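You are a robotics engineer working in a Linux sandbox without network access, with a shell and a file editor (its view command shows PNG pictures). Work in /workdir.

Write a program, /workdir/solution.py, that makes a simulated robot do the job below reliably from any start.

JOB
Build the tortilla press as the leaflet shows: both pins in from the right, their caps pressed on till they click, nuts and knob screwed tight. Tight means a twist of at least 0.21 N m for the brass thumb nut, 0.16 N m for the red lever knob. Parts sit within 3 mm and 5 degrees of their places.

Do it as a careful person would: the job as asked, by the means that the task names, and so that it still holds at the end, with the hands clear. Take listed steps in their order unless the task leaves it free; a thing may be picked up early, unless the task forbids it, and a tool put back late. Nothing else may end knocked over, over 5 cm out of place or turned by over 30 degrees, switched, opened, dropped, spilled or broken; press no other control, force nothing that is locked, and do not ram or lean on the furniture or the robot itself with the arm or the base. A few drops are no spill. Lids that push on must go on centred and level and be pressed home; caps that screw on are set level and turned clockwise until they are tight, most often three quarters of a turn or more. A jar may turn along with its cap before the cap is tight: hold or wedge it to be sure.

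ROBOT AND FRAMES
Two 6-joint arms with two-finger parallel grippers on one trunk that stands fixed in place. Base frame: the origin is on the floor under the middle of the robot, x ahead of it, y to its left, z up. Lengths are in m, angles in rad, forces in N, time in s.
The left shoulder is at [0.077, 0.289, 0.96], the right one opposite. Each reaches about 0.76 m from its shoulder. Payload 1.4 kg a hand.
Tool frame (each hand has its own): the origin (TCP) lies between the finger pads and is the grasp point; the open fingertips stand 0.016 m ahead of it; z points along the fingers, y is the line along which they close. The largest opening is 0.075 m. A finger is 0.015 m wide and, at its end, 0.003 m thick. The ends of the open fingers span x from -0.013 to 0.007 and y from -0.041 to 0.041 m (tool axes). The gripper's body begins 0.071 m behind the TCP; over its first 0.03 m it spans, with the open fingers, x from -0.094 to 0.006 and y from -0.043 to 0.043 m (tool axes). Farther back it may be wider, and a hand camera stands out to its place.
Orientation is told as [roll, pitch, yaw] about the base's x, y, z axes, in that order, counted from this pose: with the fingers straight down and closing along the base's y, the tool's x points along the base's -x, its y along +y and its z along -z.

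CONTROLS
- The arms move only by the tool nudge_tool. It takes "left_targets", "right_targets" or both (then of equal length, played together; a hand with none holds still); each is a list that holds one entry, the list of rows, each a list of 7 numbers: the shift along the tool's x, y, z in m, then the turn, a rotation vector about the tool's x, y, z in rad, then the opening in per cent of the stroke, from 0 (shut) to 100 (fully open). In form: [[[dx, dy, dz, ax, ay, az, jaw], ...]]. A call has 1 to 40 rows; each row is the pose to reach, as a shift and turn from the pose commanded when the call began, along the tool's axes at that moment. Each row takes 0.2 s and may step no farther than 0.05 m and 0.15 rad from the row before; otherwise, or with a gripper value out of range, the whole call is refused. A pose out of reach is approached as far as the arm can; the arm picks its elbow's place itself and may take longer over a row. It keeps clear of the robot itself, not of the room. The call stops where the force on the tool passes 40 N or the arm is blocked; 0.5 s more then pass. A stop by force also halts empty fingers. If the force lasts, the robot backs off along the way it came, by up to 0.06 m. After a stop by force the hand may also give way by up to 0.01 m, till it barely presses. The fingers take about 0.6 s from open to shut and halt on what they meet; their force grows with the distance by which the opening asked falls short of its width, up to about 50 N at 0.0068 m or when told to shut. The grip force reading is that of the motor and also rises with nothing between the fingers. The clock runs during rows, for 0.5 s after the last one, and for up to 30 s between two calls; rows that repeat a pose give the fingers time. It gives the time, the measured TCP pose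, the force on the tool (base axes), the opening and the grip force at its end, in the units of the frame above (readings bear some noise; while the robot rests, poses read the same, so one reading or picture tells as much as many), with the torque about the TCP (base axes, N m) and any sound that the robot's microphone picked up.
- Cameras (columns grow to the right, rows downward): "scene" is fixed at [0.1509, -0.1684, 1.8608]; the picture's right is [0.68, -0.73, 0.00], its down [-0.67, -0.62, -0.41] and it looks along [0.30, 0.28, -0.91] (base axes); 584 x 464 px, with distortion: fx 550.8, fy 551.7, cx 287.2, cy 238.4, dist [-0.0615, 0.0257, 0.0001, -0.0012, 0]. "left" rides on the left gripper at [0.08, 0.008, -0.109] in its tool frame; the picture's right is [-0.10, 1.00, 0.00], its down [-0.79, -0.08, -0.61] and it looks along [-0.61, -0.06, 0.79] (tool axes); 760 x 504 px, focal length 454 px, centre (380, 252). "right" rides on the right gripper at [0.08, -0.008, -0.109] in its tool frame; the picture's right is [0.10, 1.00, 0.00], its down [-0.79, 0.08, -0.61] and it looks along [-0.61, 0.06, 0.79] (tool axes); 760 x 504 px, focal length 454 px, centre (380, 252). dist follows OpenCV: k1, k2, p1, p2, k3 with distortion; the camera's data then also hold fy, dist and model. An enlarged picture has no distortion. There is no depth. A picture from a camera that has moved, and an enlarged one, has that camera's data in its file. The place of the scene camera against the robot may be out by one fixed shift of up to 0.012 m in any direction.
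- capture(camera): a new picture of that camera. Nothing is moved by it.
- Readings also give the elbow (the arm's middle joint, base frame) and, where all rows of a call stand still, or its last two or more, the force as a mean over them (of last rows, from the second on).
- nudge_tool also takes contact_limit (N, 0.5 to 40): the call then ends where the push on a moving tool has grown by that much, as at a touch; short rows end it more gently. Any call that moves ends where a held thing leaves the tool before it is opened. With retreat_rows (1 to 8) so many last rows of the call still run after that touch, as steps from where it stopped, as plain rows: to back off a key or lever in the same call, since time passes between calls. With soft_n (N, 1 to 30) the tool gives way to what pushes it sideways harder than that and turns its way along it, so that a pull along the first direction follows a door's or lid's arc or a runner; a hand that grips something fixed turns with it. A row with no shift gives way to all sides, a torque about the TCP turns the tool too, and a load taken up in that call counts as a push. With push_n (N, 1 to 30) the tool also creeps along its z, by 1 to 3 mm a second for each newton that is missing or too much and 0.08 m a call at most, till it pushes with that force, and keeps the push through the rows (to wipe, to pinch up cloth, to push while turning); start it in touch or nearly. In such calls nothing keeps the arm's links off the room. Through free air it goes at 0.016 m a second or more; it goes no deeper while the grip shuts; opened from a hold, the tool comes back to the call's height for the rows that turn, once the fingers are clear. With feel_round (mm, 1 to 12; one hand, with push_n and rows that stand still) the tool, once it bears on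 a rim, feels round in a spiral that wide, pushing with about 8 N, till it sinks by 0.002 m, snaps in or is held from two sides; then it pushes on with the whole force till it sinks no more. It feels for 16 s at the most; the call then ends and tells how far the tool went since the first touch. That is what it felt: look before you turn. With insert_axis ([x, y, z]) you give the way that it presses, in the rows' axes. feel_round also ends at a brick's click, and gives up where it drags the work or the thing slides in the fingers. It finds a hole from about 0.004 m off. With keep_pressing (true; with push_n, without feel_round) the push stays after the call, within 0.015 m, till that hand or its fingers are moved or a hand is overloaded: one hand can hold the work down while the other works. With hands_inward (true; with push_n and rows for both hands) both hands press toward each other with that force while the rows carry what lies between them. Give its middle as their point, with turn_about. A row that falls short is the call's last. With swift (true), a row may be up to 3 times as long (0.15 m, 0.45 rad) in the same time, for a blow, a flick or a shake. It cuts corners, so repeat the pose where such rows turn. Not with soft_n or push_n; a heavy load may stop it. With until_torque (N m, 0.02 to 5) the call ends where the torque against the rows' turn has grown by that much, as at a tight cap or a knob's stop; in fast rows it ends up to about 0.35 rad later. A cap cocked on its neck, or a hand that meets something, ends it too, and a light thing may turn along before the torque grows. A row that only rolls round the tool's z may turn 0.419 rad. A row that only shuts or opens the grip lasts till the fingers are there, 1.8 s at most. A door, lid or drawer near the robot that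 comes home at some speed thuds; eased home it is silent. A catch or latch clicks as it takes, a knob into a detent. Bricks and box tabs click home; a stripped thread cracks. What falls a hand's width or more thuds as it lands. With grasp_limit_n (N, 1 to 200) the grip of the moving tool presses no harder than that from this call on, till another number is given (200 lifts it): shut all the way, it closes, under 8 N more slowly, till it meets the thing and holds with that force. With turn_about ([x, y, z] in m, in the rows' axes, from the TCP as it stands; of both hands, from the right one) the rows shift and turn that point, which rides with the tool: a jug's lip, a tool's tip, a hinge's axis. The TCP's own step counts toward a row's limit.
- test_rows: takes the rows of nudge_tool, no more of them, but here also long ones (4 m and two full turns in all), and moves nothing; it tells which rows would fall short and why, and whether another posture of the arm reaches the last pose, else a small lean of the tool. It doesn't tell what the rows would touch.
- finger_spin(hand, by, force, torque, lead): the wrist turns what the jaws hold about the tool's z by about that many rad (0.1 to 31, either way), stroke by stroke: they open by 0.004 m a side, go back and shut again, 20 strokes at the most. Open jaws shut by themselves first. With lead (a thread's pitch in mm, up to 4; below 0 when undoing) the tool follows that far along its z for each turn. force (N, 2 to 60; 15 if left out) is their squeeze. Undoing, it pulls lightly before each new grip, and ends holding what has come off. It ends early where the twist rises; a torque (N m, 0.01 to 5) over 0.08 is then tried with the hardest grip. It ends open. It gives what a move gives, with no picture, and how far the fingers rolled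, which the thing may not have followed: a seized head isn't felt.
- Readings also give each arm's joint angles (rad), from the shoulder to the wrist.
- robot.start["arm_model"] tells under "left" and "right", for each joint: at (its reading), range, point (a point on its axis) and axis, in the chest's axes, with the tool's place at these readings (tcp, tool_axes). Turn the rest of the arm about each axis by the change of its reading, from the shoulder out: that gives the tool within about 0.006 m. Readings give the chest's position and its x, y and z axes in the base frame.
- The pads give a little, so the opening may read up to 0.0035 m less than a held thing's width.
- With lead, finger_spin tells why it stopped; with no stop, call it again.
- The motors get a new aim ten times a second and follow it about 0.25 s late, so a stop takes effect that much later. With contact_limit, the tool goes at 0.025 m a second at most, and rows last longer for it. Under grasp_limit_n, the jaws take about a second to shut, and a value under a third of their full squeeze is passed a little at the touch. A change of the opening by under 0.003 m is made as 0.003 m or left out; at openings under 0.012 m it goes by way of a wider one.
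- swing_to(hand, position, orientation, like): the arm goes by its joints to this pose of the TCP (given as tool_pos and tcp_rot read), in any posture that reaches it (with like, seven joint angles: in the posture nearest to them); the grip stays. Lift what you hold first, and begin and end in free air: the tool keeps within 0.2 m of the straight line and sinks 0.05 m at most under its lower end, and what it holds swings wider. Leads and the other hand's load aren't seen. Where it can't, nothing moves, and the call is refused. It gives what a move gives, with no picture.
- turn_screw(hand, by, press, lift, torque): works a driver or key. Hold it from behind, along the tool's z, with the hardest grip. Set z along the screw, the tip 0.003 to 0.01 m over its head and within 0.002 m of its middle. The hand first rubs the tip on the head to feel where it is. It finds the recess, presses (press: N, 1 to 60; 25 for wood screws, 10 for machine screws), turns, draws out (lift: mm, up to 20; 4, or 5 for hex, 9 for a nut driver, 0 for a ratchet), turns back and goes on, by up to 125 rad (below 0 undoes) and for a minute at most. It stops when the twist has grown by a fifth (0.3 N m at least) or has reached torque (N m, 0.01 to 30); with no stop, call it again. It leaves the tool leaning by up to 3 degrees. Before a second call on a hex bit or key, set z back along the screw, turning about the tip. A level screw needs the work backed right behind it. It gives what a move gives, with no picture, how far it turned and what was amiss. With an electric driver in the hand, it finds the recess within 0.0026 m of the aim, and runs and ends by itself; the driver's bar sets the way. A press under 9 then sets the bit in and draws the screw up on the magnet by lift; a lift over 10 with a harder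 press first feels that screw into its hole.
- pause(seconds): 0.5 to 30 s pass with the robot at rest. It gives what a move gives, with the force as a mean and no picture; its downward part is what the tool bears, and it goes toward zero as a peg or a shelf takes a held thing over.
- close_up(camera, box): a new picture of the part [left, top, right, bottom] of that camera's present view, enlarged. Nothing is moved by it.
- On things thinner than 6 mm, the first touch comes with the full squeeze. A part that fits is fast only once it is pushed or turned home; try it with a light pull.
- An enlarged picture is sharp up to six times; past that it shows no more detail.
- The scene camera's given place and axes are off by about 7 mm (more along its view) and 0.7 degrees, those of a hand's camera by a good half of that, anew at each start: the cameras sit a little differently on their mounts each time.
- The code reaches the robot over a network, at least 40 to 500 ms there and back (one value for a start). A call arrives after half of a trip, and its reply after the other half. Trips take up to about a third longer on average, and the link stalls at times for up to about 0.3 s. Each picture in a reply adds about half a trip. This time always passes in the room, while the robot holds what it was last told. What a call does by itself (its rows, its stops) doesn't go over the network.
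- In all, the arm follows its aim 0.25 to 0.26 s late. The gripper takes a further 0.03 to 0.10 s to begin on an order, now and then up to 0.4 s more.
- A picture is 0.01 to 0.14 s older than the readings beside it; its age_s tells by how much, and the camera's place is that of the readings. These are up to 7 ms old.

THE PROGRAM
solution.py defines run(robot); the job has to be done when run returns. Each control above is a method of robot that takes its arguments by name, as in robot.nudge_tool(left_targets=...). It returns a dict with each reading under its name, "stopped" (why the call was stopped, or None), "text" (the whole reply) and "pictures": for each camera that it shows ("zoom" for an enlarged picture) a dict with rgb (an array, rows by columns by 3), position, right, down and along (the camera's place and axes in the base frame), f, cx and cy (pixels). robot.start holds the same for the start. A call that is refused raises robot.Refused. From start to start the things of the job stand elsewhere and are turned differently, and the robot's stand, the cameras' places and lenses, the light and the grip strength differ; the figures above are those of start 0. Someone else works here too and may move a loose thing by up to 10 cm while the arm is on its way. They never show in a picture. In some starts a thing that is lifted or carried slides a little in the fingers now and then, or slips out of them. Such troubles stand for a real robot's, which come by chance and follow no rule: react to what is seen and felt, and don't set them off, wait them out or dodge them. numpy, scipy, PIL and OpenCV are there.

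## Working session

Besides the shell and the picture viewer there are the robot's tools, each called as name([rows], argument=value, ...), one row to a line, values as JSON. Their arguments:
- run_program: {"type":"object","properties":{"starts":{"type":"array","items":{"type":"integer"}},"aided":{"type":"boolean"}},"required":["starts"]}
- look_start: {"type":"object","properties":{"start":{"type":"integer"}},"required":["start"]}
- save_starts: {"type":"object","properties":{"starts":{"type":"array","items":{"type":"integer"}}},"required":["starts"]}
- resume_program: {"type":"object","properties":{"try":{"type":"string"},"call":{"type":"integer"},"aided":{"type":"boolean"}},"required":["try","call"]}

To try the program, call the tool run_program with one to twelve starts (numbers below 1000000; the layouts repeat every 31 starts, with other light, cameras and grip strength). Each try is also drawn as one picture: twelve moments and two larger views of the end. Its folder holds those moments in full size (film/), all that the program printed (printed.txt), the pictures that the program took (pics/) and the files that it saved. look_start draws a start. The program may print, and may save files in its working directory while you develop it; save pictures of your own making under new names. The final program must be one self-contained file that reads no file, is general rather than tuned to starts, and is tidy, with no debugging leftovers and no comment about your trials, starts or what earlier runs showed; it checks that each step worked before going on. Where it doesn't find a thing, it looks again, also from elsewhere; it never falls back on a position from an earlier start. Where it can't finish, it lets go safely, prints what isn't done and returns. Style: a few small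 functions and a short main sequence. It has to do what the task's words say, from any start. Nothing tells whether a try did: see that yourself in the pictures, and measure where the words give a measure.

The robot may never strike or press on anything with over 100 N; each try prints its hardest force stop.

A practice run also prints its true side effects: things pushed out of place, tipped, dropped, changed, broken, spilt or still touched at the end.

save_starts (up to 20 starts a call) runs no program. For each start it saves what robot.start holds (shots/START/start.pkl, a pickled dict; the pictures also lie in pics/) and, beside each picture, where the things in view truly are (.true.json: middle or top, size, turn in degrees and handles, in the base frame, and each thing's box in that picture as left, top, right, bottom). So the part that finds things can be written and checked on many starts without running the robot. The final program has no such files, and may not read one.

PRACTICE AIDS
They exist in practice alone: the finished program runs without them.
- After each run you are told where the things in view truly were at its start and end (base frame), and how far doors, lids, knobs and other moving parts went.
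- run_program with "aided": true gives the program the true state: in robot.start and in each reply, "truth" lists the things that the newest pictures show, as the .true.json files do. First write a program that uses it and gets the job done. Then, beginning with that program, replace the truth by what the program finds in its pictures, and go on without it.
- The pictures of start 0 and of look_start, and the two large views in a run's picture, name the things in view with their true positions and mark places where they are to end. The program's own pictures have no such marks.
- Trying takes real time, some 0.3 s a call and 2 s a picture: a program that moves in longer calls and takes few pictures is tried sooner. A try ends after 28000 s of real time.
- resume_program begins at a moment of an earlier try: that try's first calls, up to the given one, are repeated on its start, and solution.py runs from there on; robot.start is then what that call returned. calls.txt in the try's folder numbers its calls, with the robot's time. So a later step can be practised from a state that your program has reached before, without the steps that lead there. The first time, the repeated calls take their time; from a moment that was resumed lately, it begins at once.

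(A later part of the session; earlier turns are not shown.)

```bash
cd /workdir && cat src/b_kin.py src/c_shape.py sim.py sims.sh sum.sh tr.sh
```

```text
# ---------------------------------------------------------------- arm kinematics
# Joint angles count from the posture with the upper arm upright and the tool straight down.

SHOULDER = {"left": np.array([.06, .3, .96]), "right": np.array([.06, -.3, .96])}
MOUNT = {"left": pose([.08, .008, -.109], [-.49679, -.54725, 1.60224]),
         "right": pose([.08, -.008, -.109], [-.53427, -.48408, 1.41584])}
POINTS = np.array([[0, 0, 0], [.02, 0, 0], [.02, 0, .264], [.265, 0, .324], [.265, 0, .25], [.265, 0, .2147]])
AXES = np.array([Z, Y, Y, Y, X, Z])
LIMITS = np.array([[-2.5, 2.5], [-1.536, 2.059], [-1.08, 1.483], [-3.107, -.035], [-1.536, 1.536], [-2.059, 2.059]])
TOOL = pose([.221, 0, .0837]) @ DOWN
WRIST = place(inv(TOOL), POINTS[4])
MASSES = [0, 1.2, .9, .45, .4, .7]
CENTRES = np.array([[0, 0, 0], [.02, 0, .13], [.14, 0, .31], [.28, 0, .29], [.265, 0, .24], [.265, 0, .17]])
STIFFNESS = np.array([370, 370, 370, 14, 14, 13.])
FRICTION = np.array([.7, 1.5, 1, 5, 3.5, 3.5]) * 1e-3


def links(side, q):
    """The motion of each of the six links away from the rest posture."""
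    chain = [pose(SHOULDER[side])]
    for j in range(6):
        chain.append(chain[-1] @ spin(AXES[j], q[..., j], POINTS[j]))
    return chain[1:]


def tool_pose(side, q):
    return links(side, q)[5] @ TOOL


def joint_twists(side, q):
    """For each joint, how it moves the tool: shift at the base's origin, then turn."""
    chain = links(side, q)
    axes = np.stack([T[..., :3, :3] @ axis for T, axis in zip(chain, AXES)], axis=-2)
    points = np.stack([place(T, point) for T, point in zip(chain, POINTS)], axis=-2)
    return np.concatenate([np.cross(points, axes), axes], axis=-1)


def wrench(point, force):
    return np.concatenate(np.broadcast_arrays(force, np.cross(point, force)), axis=-1)


def own_torques(side, q):
    """The torque that the arm's own weight puts on each joint."""
    weights = [wrench(place(T, c), -9.81 * m * Z) for T, c, m in zip(links(side, q), CENTRES, MASSES)]
    return (joint_twists(side, q) * np.cumsum(weights[::-1], axis=0)[::-1]).sum(1)


def joints_for(side, T):
    """The elbow-up joint angles for tool poses; those out of reach give a stretched elbow."""
    x, y, z = np.moveaxis(place(T, WRIST) - SHOULDER[side], -1, 0)
    q1 = np.arctan2(y, x)
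    R = spin(Z, -q1) @ T @ DOWN
    pitch = np.arctan2(R[..., 0, 2], R[..., 2, 2])
    r, h = np.hypot(x, y) - .02 + .074 * np.sin(pitch), z + .074 * np.cos(pitch)
    upper, fore = .264, np.hypot(.245, .06)
    bend = np.arccos(np.clip((r * r + h * h - upper ** 2 - fore ** 2) / (2 * upper * fore), -1, 1))
    q2 = np.arctan2(r, h) - np.arctan2(fore * np.sin(bend), upper + fore * np.cos(bend))
    q3 = bend - np.arctan2(.245, .06)
    q5, q6 = -np.arcsin(np.clip(R[..., 1, 2], -1, 1)), np.arctan2(R[..., 1, 0], R[..., 1, 1])
    return np.stack([q1, q2, q3, wrap(pitch - q2 - q3), q5, q6], axis=-1)


def room(q):
    """How far the joints stay from the nearest limit."""
    return np.minimum(q - LIMITS[:, 0], LIMITS[:, 1] - q).min(-1)


# ---------------------------------------------------------------- shapes, their outlines and what they hide

class Shape:
    """Boxes (low, high, bevel), rods (axis, end, lengths, radii, bevel), other convex solids (corners),
    rims of holes or drawn rings (axis, middle, radius, facing) and plain edges (from, to), all in mm.
    The fault is how far off an edge may seem to lie."""

    def __init__(self, boxes=(), rods=(), hulls=(), rings=(), edges=(), grain=8, fault=.15):
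        solids = [list(product(*zip(low, high))) for low, high, _ in boxes]
        solids += [rod_corners(*rod[:4]) for rod in rods] + list(hulls)
        solids = [ConvexHull(np.array(corners) * MM) for corners in solids]
        self.solids = [solid.points for solid in solids]
        self.planes = [np.unique(solid.equations.round(7), axis=0) for solid in solids]
        self.slack = [(.3 * part[-1] + .3) * MM for part in (*boxes, *rods)] + [-MM] * len(hulls)
        self.corners = np.concatenate(self.solids + [np.array(ends) * MM for ends in edges])
        self.middle = (self.corners.min(0) + self.corners.max(0)) / 2
        self.radius, self.fault = norm(self.corners - self.middle).max(), fault * MM
        self.skin = np.concatenate([surface(solid, grain * MM) for solid in solids] or [self.corners])
        rows = [row for box in boxes for row in box_edges(*box)] + [row for rod in rods for row in rod_edges(*rod)]
        rows += [circle(k, middle, r, [facing, 0], [facing, 0]) for k, middle, r, facing in rings]
        rows += [flank(*np.array(ends), 0, 0, 1) for ends in edges]
        if rows:
            self.at, self.along, self.n1, self.n2, self.bevel, self.flank = map(np.concatenate, zip(*rows))
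            self.row = np.repeat(np.arange(len(rows)), [len(row[0]) for row in rows])
            self.weight = np.bincount(self.row)[self.row] ** -.7

    def outline(self, eye):
        """Points, directions, weights and numbers of the edges that show to the eye; short edges tell the most."""
        view = unit(eye - self.at)
        faces = (dot(self.n1, view) > .04).astype(int) + (dot(self.n2, view) > .04)
        across, out = unit(np.cross(self.along, view)), unit(self.n1 + self.n2)
        way = np.where(faces == 2, out, across * np.sign(dot(across, out)))
        keep = (faces == 1) | (faces == 2) & (abs(dot(self.n1, self.n2) - .75) > .249)
        toward, (slope, rest) = np.cross(across, self.along), np.split(self.n1[:, :2], 2, axis=1)
        share = -slope * dot(self.along, view) / (dot(toward, view) + 1e-9)
        rim = slope * self.along + share * toward + np.sqrt(abs(rest ** 2 - share ** 2)) * self.flank * across
        keep = np.where(self.flank, abs(share) < rest, keep)[:, 0]
        at, along = self.at + np.where(self.flank, rim, way) * self.bevel, np.where(self.flank, np.cross(rim, view), self.along)
        return at[keep], along[keep], self.weight[keep], self.row[keep]

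    def hides(self, points, eye):
        """Which of the points lie behind this shape."""
        hidden = np.zeros(len(points), bool)
        for planes, slack in zip(self.planes, self.slack):
            a = planes[:, :3] @ points.T + planes[:, 3:] + slack
            b = planes[:, :3] @ eye[:, None] + planes[:, 3:] + slack
            t = a / (a - b + 1e-12)
            hidden |= np.where(a > b, t, 0).max(0, initial=0) < np.where(a < b, t, 1).min(0, initial=1)
        return hidden

    def distance(self, points):
        """About how far each point lies outside the shape."""
        return np.min([(planes[:, :3] @ points.T + planes[:, 3:]).max(0) for planes in self.planes], axis=0)


def surface(solid, step):
    points = []
    for corners in solid.points[solid.simplices]:
        n = int(norm(corners - np.roll(corners, 1, 0)).max() / step * 1.5) + 1
        shares = np.array([(i, j, n - i - j) for i in range(n + 1) for j in range(n + 1 - i)]) / n
        points.append(shares @ corners)
    points = np.concatenate([solid.points, *points])
    return points[np.unique(np.round(points / step), axis=0, return_index=True)[1]]


def rod_corners(k, end, lengths, radii):
    profile = np.outer(np.r_[0, lengths], np.eye(3)[k]) + np.outer(radii, np.eye(3)[k - 1])
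    return place(spin(np.eye(3)[k], np.arange(16) * np.pi / 8), profile).reshape(-1, 3) + end


def stations(low, high, step=3):
    n = max(3, round((high - low) / step))
    return low + (np.arange(n) + .5) * (high - low) / n


def edge_row(at, along, n1, n2, bevel, side=0):
    """Points on the axis of an edge's rounding, and the faces that meet there."""
    vectors = [np.broadcast_to(v, at.shape) for v in (along, n1, n2)]
    return [at * MM, *vectors, np.ones((len(at), 1)) * bevel * MM, np.full((len(at), 1), side)]


def flank(a, b, first, last, side):
    """One side of the outline of a cone between two points, with its first and last radius."""
    slope, rest = normal = unit(np.array([first - last, norm(b - a)]))
    shares = stations(0, norm(b - a) / rest, 1.5)[:, None] * rest / norm(b - a)
    radii = (first + (last - first) * shares) / rest
    return edge_row(a + (b - a) * shares - unit(b - a) * slope * radii, unit(b - a), [*normal, 0], X, radii, side)


def box_edges(low, high, bevel):
    ends = np.array([low, high], float) + [[bevel], [-bevel]]
    for k, a, b in np.ndindex(3, 2, 2):
        along, u, v = np.roll(np.eye(3), -k, axis=0)
        at = np.outer(stations(*ends[:, k]), along) + ends[a] * u + ends[b] * v
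        yield edge_row(at, along, u * (2 * a - 1), v * (2 * b - 1), bevel)


def circle(k, middle, r, first, second, bevel=0):
    """A round edge between two faces, whose normals are given along the axis and away from it."""
    axis, u, v = np.roll(np.eye(3), -k, axis=0)
    angles = stations(0, 2 * np.pi, min(3 / r, .2))
    radial = np.outer(np.cos(angles), u) + np.outer(np.sin(angles), v)
    n1, n2 = (along * axis + away * radial for along, away in (first, second))
    return edge_row(middle + radial * r - (n1 + n2) / (1 + dot(n1, n2)) * bevel, np.cross(axis, radial), n1, n2, bevel)


def rod_edges(k, end, lengths, radii, bevel):
    lengths, radii = np.broadcast_arrays(np.r_[0, lengths], radii)
    middles = end + np.outer(lengths, np.eye(3)[k])
    normals = unit(np.r_[[[-1, 0]], np.c_[-np.diff(radii), np.diff(lengths)], [[1, 0]]])
    return ([circle(k, *corner, bevel) for corner in zip(middles, radii, normals, normals[1:])]
            + [flank(*cone, side) for cone in zip(middles, middles[1:], radii, radii[1:]) for side in BOTH])


def finger(s):
    tip, waist, root = (list(product((front, 6.5), (0, s * thick), [z]))
                        for z, front, thick in ((15, -5.5, 1.9), (-13.5, -30, 6.5), (-52, -65, 22)))
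    shape = Shape(hulls=[tip + waist, waist + root, list(product((-96, 7), (0, s * 22), (-72, -52)))], grain=6)
    shape.skin = shape.skin[RANDOM.random(len(shape.skin)) < .035 / norm(shape.skin - TIP * Z + 1e-9) - .1]
    return shape


def finger_edges(s):
    back = [(6.36, s * 1.89, 13), (6.52, s * 6.46, -13.46), (6.88, s * 22.13, -51.69)]
    return Shape(edges=[back[:2], back[1:], [(-6.12, s * -.85, 13.07), (-51.03, s * 1.78, -36.92)]])


TIP = .015
FINGER, FINGER_EDGES = ({s: make(s) for s in BOTH} for make in (finger, finger_edges))
PALM = Shape([((-96, -48, -90), (7, 48, -71), 0)], [(2, (-44, 0, -200), 112, 31, 0)], grain=18)
LENS = Shape([((64, -24, -126), (96, 24, -93), 0)], grain=14,
             hulls=[[*product((-20,), (-12, 12), (-175, -135)), *product((80,), (-18, 18), (-130, -108))]])
LIMBS = {1: Shape(rods=[(2, (20, 0, -30), 335, 48, 0), (1, (20, -70, 264), 140, 48, 0)], grain=35),
         2: Shape(hulls=[[*rod_corners(0, (-20, 0, 264), 40, 46), *rod_corners(0, (265, 0, 324), 40, 42)]], grain=35),
         3: Shape([((230, -42, 215), (305, 42, 360), 0)], [(0, (300, 0, 255), 55, 36, 0)], grain=30)}


def hand_solids(T, width):
    return [(LENS, T), (PALM, T)] + [(FINGER[s], T @ pose(s * width / 2 * Y)) for s in BOTH]


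def arm_solids(side, q, width):
    chain = links(side, q)
    return hand_solids(chain[5] @ TOOL, width) + [(shape, chain[j]) for j, shape in LIMBS.items()]

"""sim.py layouts... : dry run of the whole job with an ideal robot (no physics, no pictures). layout+100*k = perturbed."""
from tpaint import *
import sys,time,traceback,lib
G=vars(lib)
NAMES={'press base':['base'],'pressing plate':['plate'],'pressure block':['block'],'lever fork':['fork'],'press lever':['lever'],'long pin':['long pin'],'short pin':['short pin'],'red pin cap':['first cap','second cap'],'brass thumb nut':['first nut','second nut'],'red lever knob':['knob']}
class Fake: pass
class S: out=[];t=0;cell=None;verbose=False;hits=set()
def note(x):
    S.out.append(x)
    if S.verbose: print(x,flush=True)
def follow(self,path,jaw=None,push=np.zeros(6),rest=1):
    path=np.array(path);cell=S.cell;S.t+=.2*(len(path)+rest)+.7
    if room(path-self.errors[0]).min()<min(.07,room(self.q)-.01): note(f'!reach {room(path-self.errors[0]).min():.2f}');raise FellShort('stopped')
    if jaw is not None: self.jaw=jaw;self.width=jaw if jaw else self.grasp.width-.001
    if len(path)>1:
        solids=[s for s in cell.around(self)]
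        if self.grasp and not self.held: solids=[s for s in solids if not any(s[0] is p.kind.shape and p.known and norm(p.middle-self.pose[:3,3])<p.kind.shape.radius+.02 and p.kind.is_round for p in cell.parts.values())]
        gap=clearance(self,path[::2],self.width,solids)[:,0].min()
        if gap<-.005: note(f'!hit{gap*1e3:.0f}:'+sys._getframe(1).f_code.co_name+'<'+sys._getframe(2).f_code.co_name)
    self.errors[1:]=0;self.q=path[-1]-self.errors[0];self.correct(np.zeros(24));self.push=push
Arm.follow=follow;Arm.anchor=lambda self:None;Arm.picture=lambda self,focus=None,reach=0:View(self.camera.pose)
class F: pass
def track(cell,arm,picture,thing,shape=None):
    fit=Fit.__new__(Fit);e=fit.edges=Edges(picture,thing.kind.shape,thing.pose,blockers(cell,arm,thing))
    fit.hidden=len(e.at)<20;fit.good=not fit.hidden
    if fit.good:
        rates=adjoint(inv(thing.pose))@(thing.rates()-arm.camera.rates());rates[5]*=not thing.kind.is_round
        fit.trust=.75*e.trust;fit.found=np.zeros(len(e.at))
        cell.belief.update(rates,*fit.evidence())
    return fit
def tilt(arm): return f"{np.degrees(np.arccos(min(1,-arm.pose[2,2]))):.0f}"
def wrap_fn(name,after):
    f=G[name]
    def g(*a,**k):
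        r=f(*a,**k);after(r,*a);return r
    G[name]=g
def put_down(cell,station):
    arm,part=station.arm,station.arm.held
    T=station.poses[-1]@G['carry'](cell,station);arm.move(T@inv(part.local));note(f'>{tilt(arm)}@'+','.join(f'{x*1e3:.0f}' for x in place(inv(cell.base.pose),part.middle)));G['let_go'](cell,arm)
def press_together(cell,arm,seat): arm.move(seat.tool(0));arm.clicks+=1;note(f'brace{tilt(arm.partner)}')
_stroke=G['stroke']
def stroke(arm,seat,angle,turn):
    _stroke(arm,seat,angle,turn);return .6*(seat.offset()[2]<1e-5)
def survey(cell):
    for arm in cell.arms[::-1]: park(cell,arm)
    cell.floor=BOARD
def hunt(cell,part,near): raise Trouble('lost '+part.name)
G.update(track=track,recheck=lambda *a:False,way_round=lambda *a:2,put_down=put_down,press_together=press_together,stroke=stroke,survey=survey,hunt=hunt,print=lambda *a:note('\n   !!'+' '.join(a)+('' if isinstance(sys.exc_info()[1],Trouble) else traceback.format_exc()[-600:])))
wrap_fn('take_hold',lambda r,cell,arm,part,*a:note(f'{part.name[0]}{part.name[-3:]}:{arm.side[0].upper()}{tilt(arm)}'))
wrap_fn('align',lambda r,cell,arm,seat,*a:note(f'={tilt(arm)}~{seat.doubt()*1e3:.1f}'))
wrap_fn('aim_camera',lambda r,*a:r or note('noview'))
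wrap_fn('verify',lambda r,*a:note('|'))
_go=G['go_back']
def go_back(arm,part,angle,first):
    if not S.out[-1].startswith('sw'): note(f'sw{first-angle:.1f}')
    _go(arm,part,angle,first)
G['go_back']=go_back
def make(n):
    s=n%100;rng=np.random.default_rng(n)
    r=Fake();r.start=pickle.load(open(f'shots/{s}/start.pkl','rb'));cell=Cell(r);left={k:list(v) for k,v in NAMES.items()}
    big=n>=100
    for arm in cell.arms: arm.errors[0]+=rng.normal(size=6)*Arm.DOUBTS[0]*big;arm.correct(np.zeros(24))
    shift=pose(rng.normal(size=3)*[.012,.015,0]*big)
    for t in truth(s):
        if left.get(t['name']):
            k,P=from_truth(t);part=cell.parts[left[t['name']].pop(0)]
            if big: P=shift@(spin(Z,rng.normal()*.06,t['centre']) if k not in CRADLES else np.eye(4))@P
            if k is KNOB and big: P=spin(Z,rng.uniform(0,6.3),place(P,k.shape.middle))@P
            part.attach(None,P,part_spread(k,P,5,3))
    cell.origin=np.r_[cell.base.middle[:2],TABLE]
    return cell
def play(n):
    S.cell=cell=make(n);S.out=[];S.t=0;t0=time.process_time();G['Cell']=lambda robot:cell
    missing=[p.name for p in cell.parts.values() if not p.known]
    if missing: note(f'MISSING {missing}')
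    try: G['run'](None)
    except Exception: note(traceback.format_exc()[-700:])
    return f'{n} {"OK" if len(cell.built)==12 else "FAIL"} cpu{time.process_time()-t0:.0f} t{S.t:.0f} '+' '.join(S.out)
def upto(n,k):
    """cell with the first k steps taken as done"""
    S.cell=cell=make(n);cell.floor=BOARD;S.out=[]
    for arm in cell.arms: follow(arm,[np.array([.7*np.sign(SHOULDER[arm.side][1]),-.1,0,-.3,0,0])])
    for name,mate,local,force,join in STEPS[:k]:
        p=cell.parts[name]
        if not p.cradled: cell.spots.append(spot_under(p))
        else: cell.cradles.append((CRADLES[p.kind],p.pose))
        p.cradled=False;p.attach(cell.parts[mate],cell.parts[mate].pose@local,spread(.5,.3));cell.built.append(p);cell.arms[0].clicks+=p.kind is CAP
    name,mate,local,force,join=STEPS[k]
    return cell,Seat(cell.parts[name],cell.parts[mate],local,force)
if __name__=='__main__':
    S.verbose='-v' in sys.argv
    for n in [int(a) for a in sys.argv[1:] if a.isdigit()]: print(play(n),flush=True)
#!/bin/bash
# sims.sh OUT layouts... : dry runs on two cores
cd /workdir; export OMP_NUM_THREADS=1; out=$1; shift; rm -f $out
printf '%s\n' "$@" | xargs -P ${P:-2} -n 1 nice python sim.py >> $out 2>&1
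#!/bin/bash
# sum.sh RUN : short summary of a traced run
grep -E "PRINT|checkpoint|> do_step|< (stroke|drive|verify)|< recheck True|Error|heard|REFUSED|STOP|out of reach|> put_down" /workdir/runs/$1*/trace.txt | grep -v "checkpoint do_step" | sed 's/  */ /g; s/cpu [0-9]*//; s/\[ /[/g; s/offset //; s/ None//; s/seat of //' | sed -e 's/< stroke \([^ ]*\) \[[^]]* \([^ ]*\)\].*/S \1 \2/' | cut -c1-${W:-140} | awk '{ if ($3=="S") {printf "%.2f ",$4; s=1} else {if (s) print ""; s=0; print} }'
#!/bin/bash
# tr.sh RUN FROM TO [grep -v pattern]
awk -v a=$2 -v b=$3 '($1~/^[0-9]+$/ && $1>=a && $1<=b) || /^[A-Za-z<].*(Error|Trouble)/' /workdir/runs/$1*/trace.txt | grep -v -E "${4:-^$}" | sed -e 's/true tilt/t/; s/  */ /g; s/, /,/g; s/ cpu [0-9]*//; s/ None//; s/nudge //' | cut -c1-${W:-150}
```

```bash
cd /workdir && grep -n -A9 "def steer" /tmp/src_029/f_arm.py; grep -n -A12 "def settle" /tmp/src_029/f_arm.py; cat cp.py lib.py show.py
```

```text
182:    def steer(self, T, point=(0, 0, .01)):
183-        """Trims the commands by what a point of the tool has missed a pose; slight turns are left to the friction."""
184-        turn = twist(inv(self.pose) @ T)[3:]
185-        goal = self.pose @ pose(turn=turn - np.clip(turn, -.006, .006))
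186-        goal[:3, 3] += place(T, point) - place(goal, point)
187-        self.trim = np.clip(self.trim + .8 * (joints_for(self.side, goal) - self.joints), -.06, .06)
188-
189-    def settle(self, T, within, point=(0, 0, .01)):
190-        """Goes to a pose in free air, till a point of the tool has truly got there."""
191-        for _ in range(4):
189:    def settle(self, T, within, point=(0, 0, .01)):
190-        """Goes to a pose in free air, till a point of the tool has truly got there."""
191-        for _ in range(4):
192-            self.move(T)
193-            if self.miss(T, point) < within:
194-                return
195-            self.steer(T, point)
196-        if self.miss(T, point) > .006:
197-            raise Trouble(f"the {self.side} hand is held up by something")
198-
199-    def grip(self, jaw):
200-        self.follow([self.joints], jaw, self.push, rest=3)
201-
from lib import *
import pickle,sys
CONFIG={}
_src=open('/workdir/dev.py').read()
exec(_src[:_src.index('def short')])
def load_cp(run,n):
    return Loader(open(glob.glob(f'/workdir/runs/{run}*')[0]+f'/cp_{n}.pkl','rb')).load()[1]
np.set_printoptions(precision=3,suppress=True,linewidth=170,floatmode='maxprec')
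import glob
for _f in sorted(glob.glob('/workdir/src/*.py')):
    exec(compile(open(_f).read(),_f,'exec'))
np.set_printoptions(precision=4,suppress=True,linewidth=170)
"""show.py RUN n[:crop] ... : overlays of tracked parts on the pictures of these calls -> /tmp/m.png"""
from ov import *
from mont import mont
import sys,pickle
run=glob.glob('/workdir/runs/'+sys.argv[1]+'*')[0];looks=pickle.load(open(run+'/looks.pkl','rb'));K=dict(PARTS);ims=[]
for a in sys.argv[2:]:
    n,_,name=a.partition(':');raw=n.endswith('r');n=int(n.rstrip('r'));L=[l for l in looks if l['n']==n];l=L[-1]
    pic=Picture(dict(rgb=cv2.imread(f'{run}/p{n}.jpg')[...,::-1].copy(),f=l['f'],cx=l['c'][0],cy=l['c'][1]),l['camera'])
    names=list(dict.fromkeys(x['name'] for x in L[::-1]));items=[] if raw else [(K[m].shape,l['all'][m]) for m in names]
    name=name.replace('_',' ')
    at=place(l['all'][name],K[name].lead) if name else None
    im=overlay(pic,items,hand_solids(l['tool'],l['width'])[1:],2 if name else 1,250 if name else None,at)
    im=np.ascontiguousarray(im);cv2.putText(im,str(n),(5,20),0,.7,(255,255,0),2);ims.append(im)
mont(ims,min(len(ims),3 if ims[0].shape[1]<600 else 2))
```

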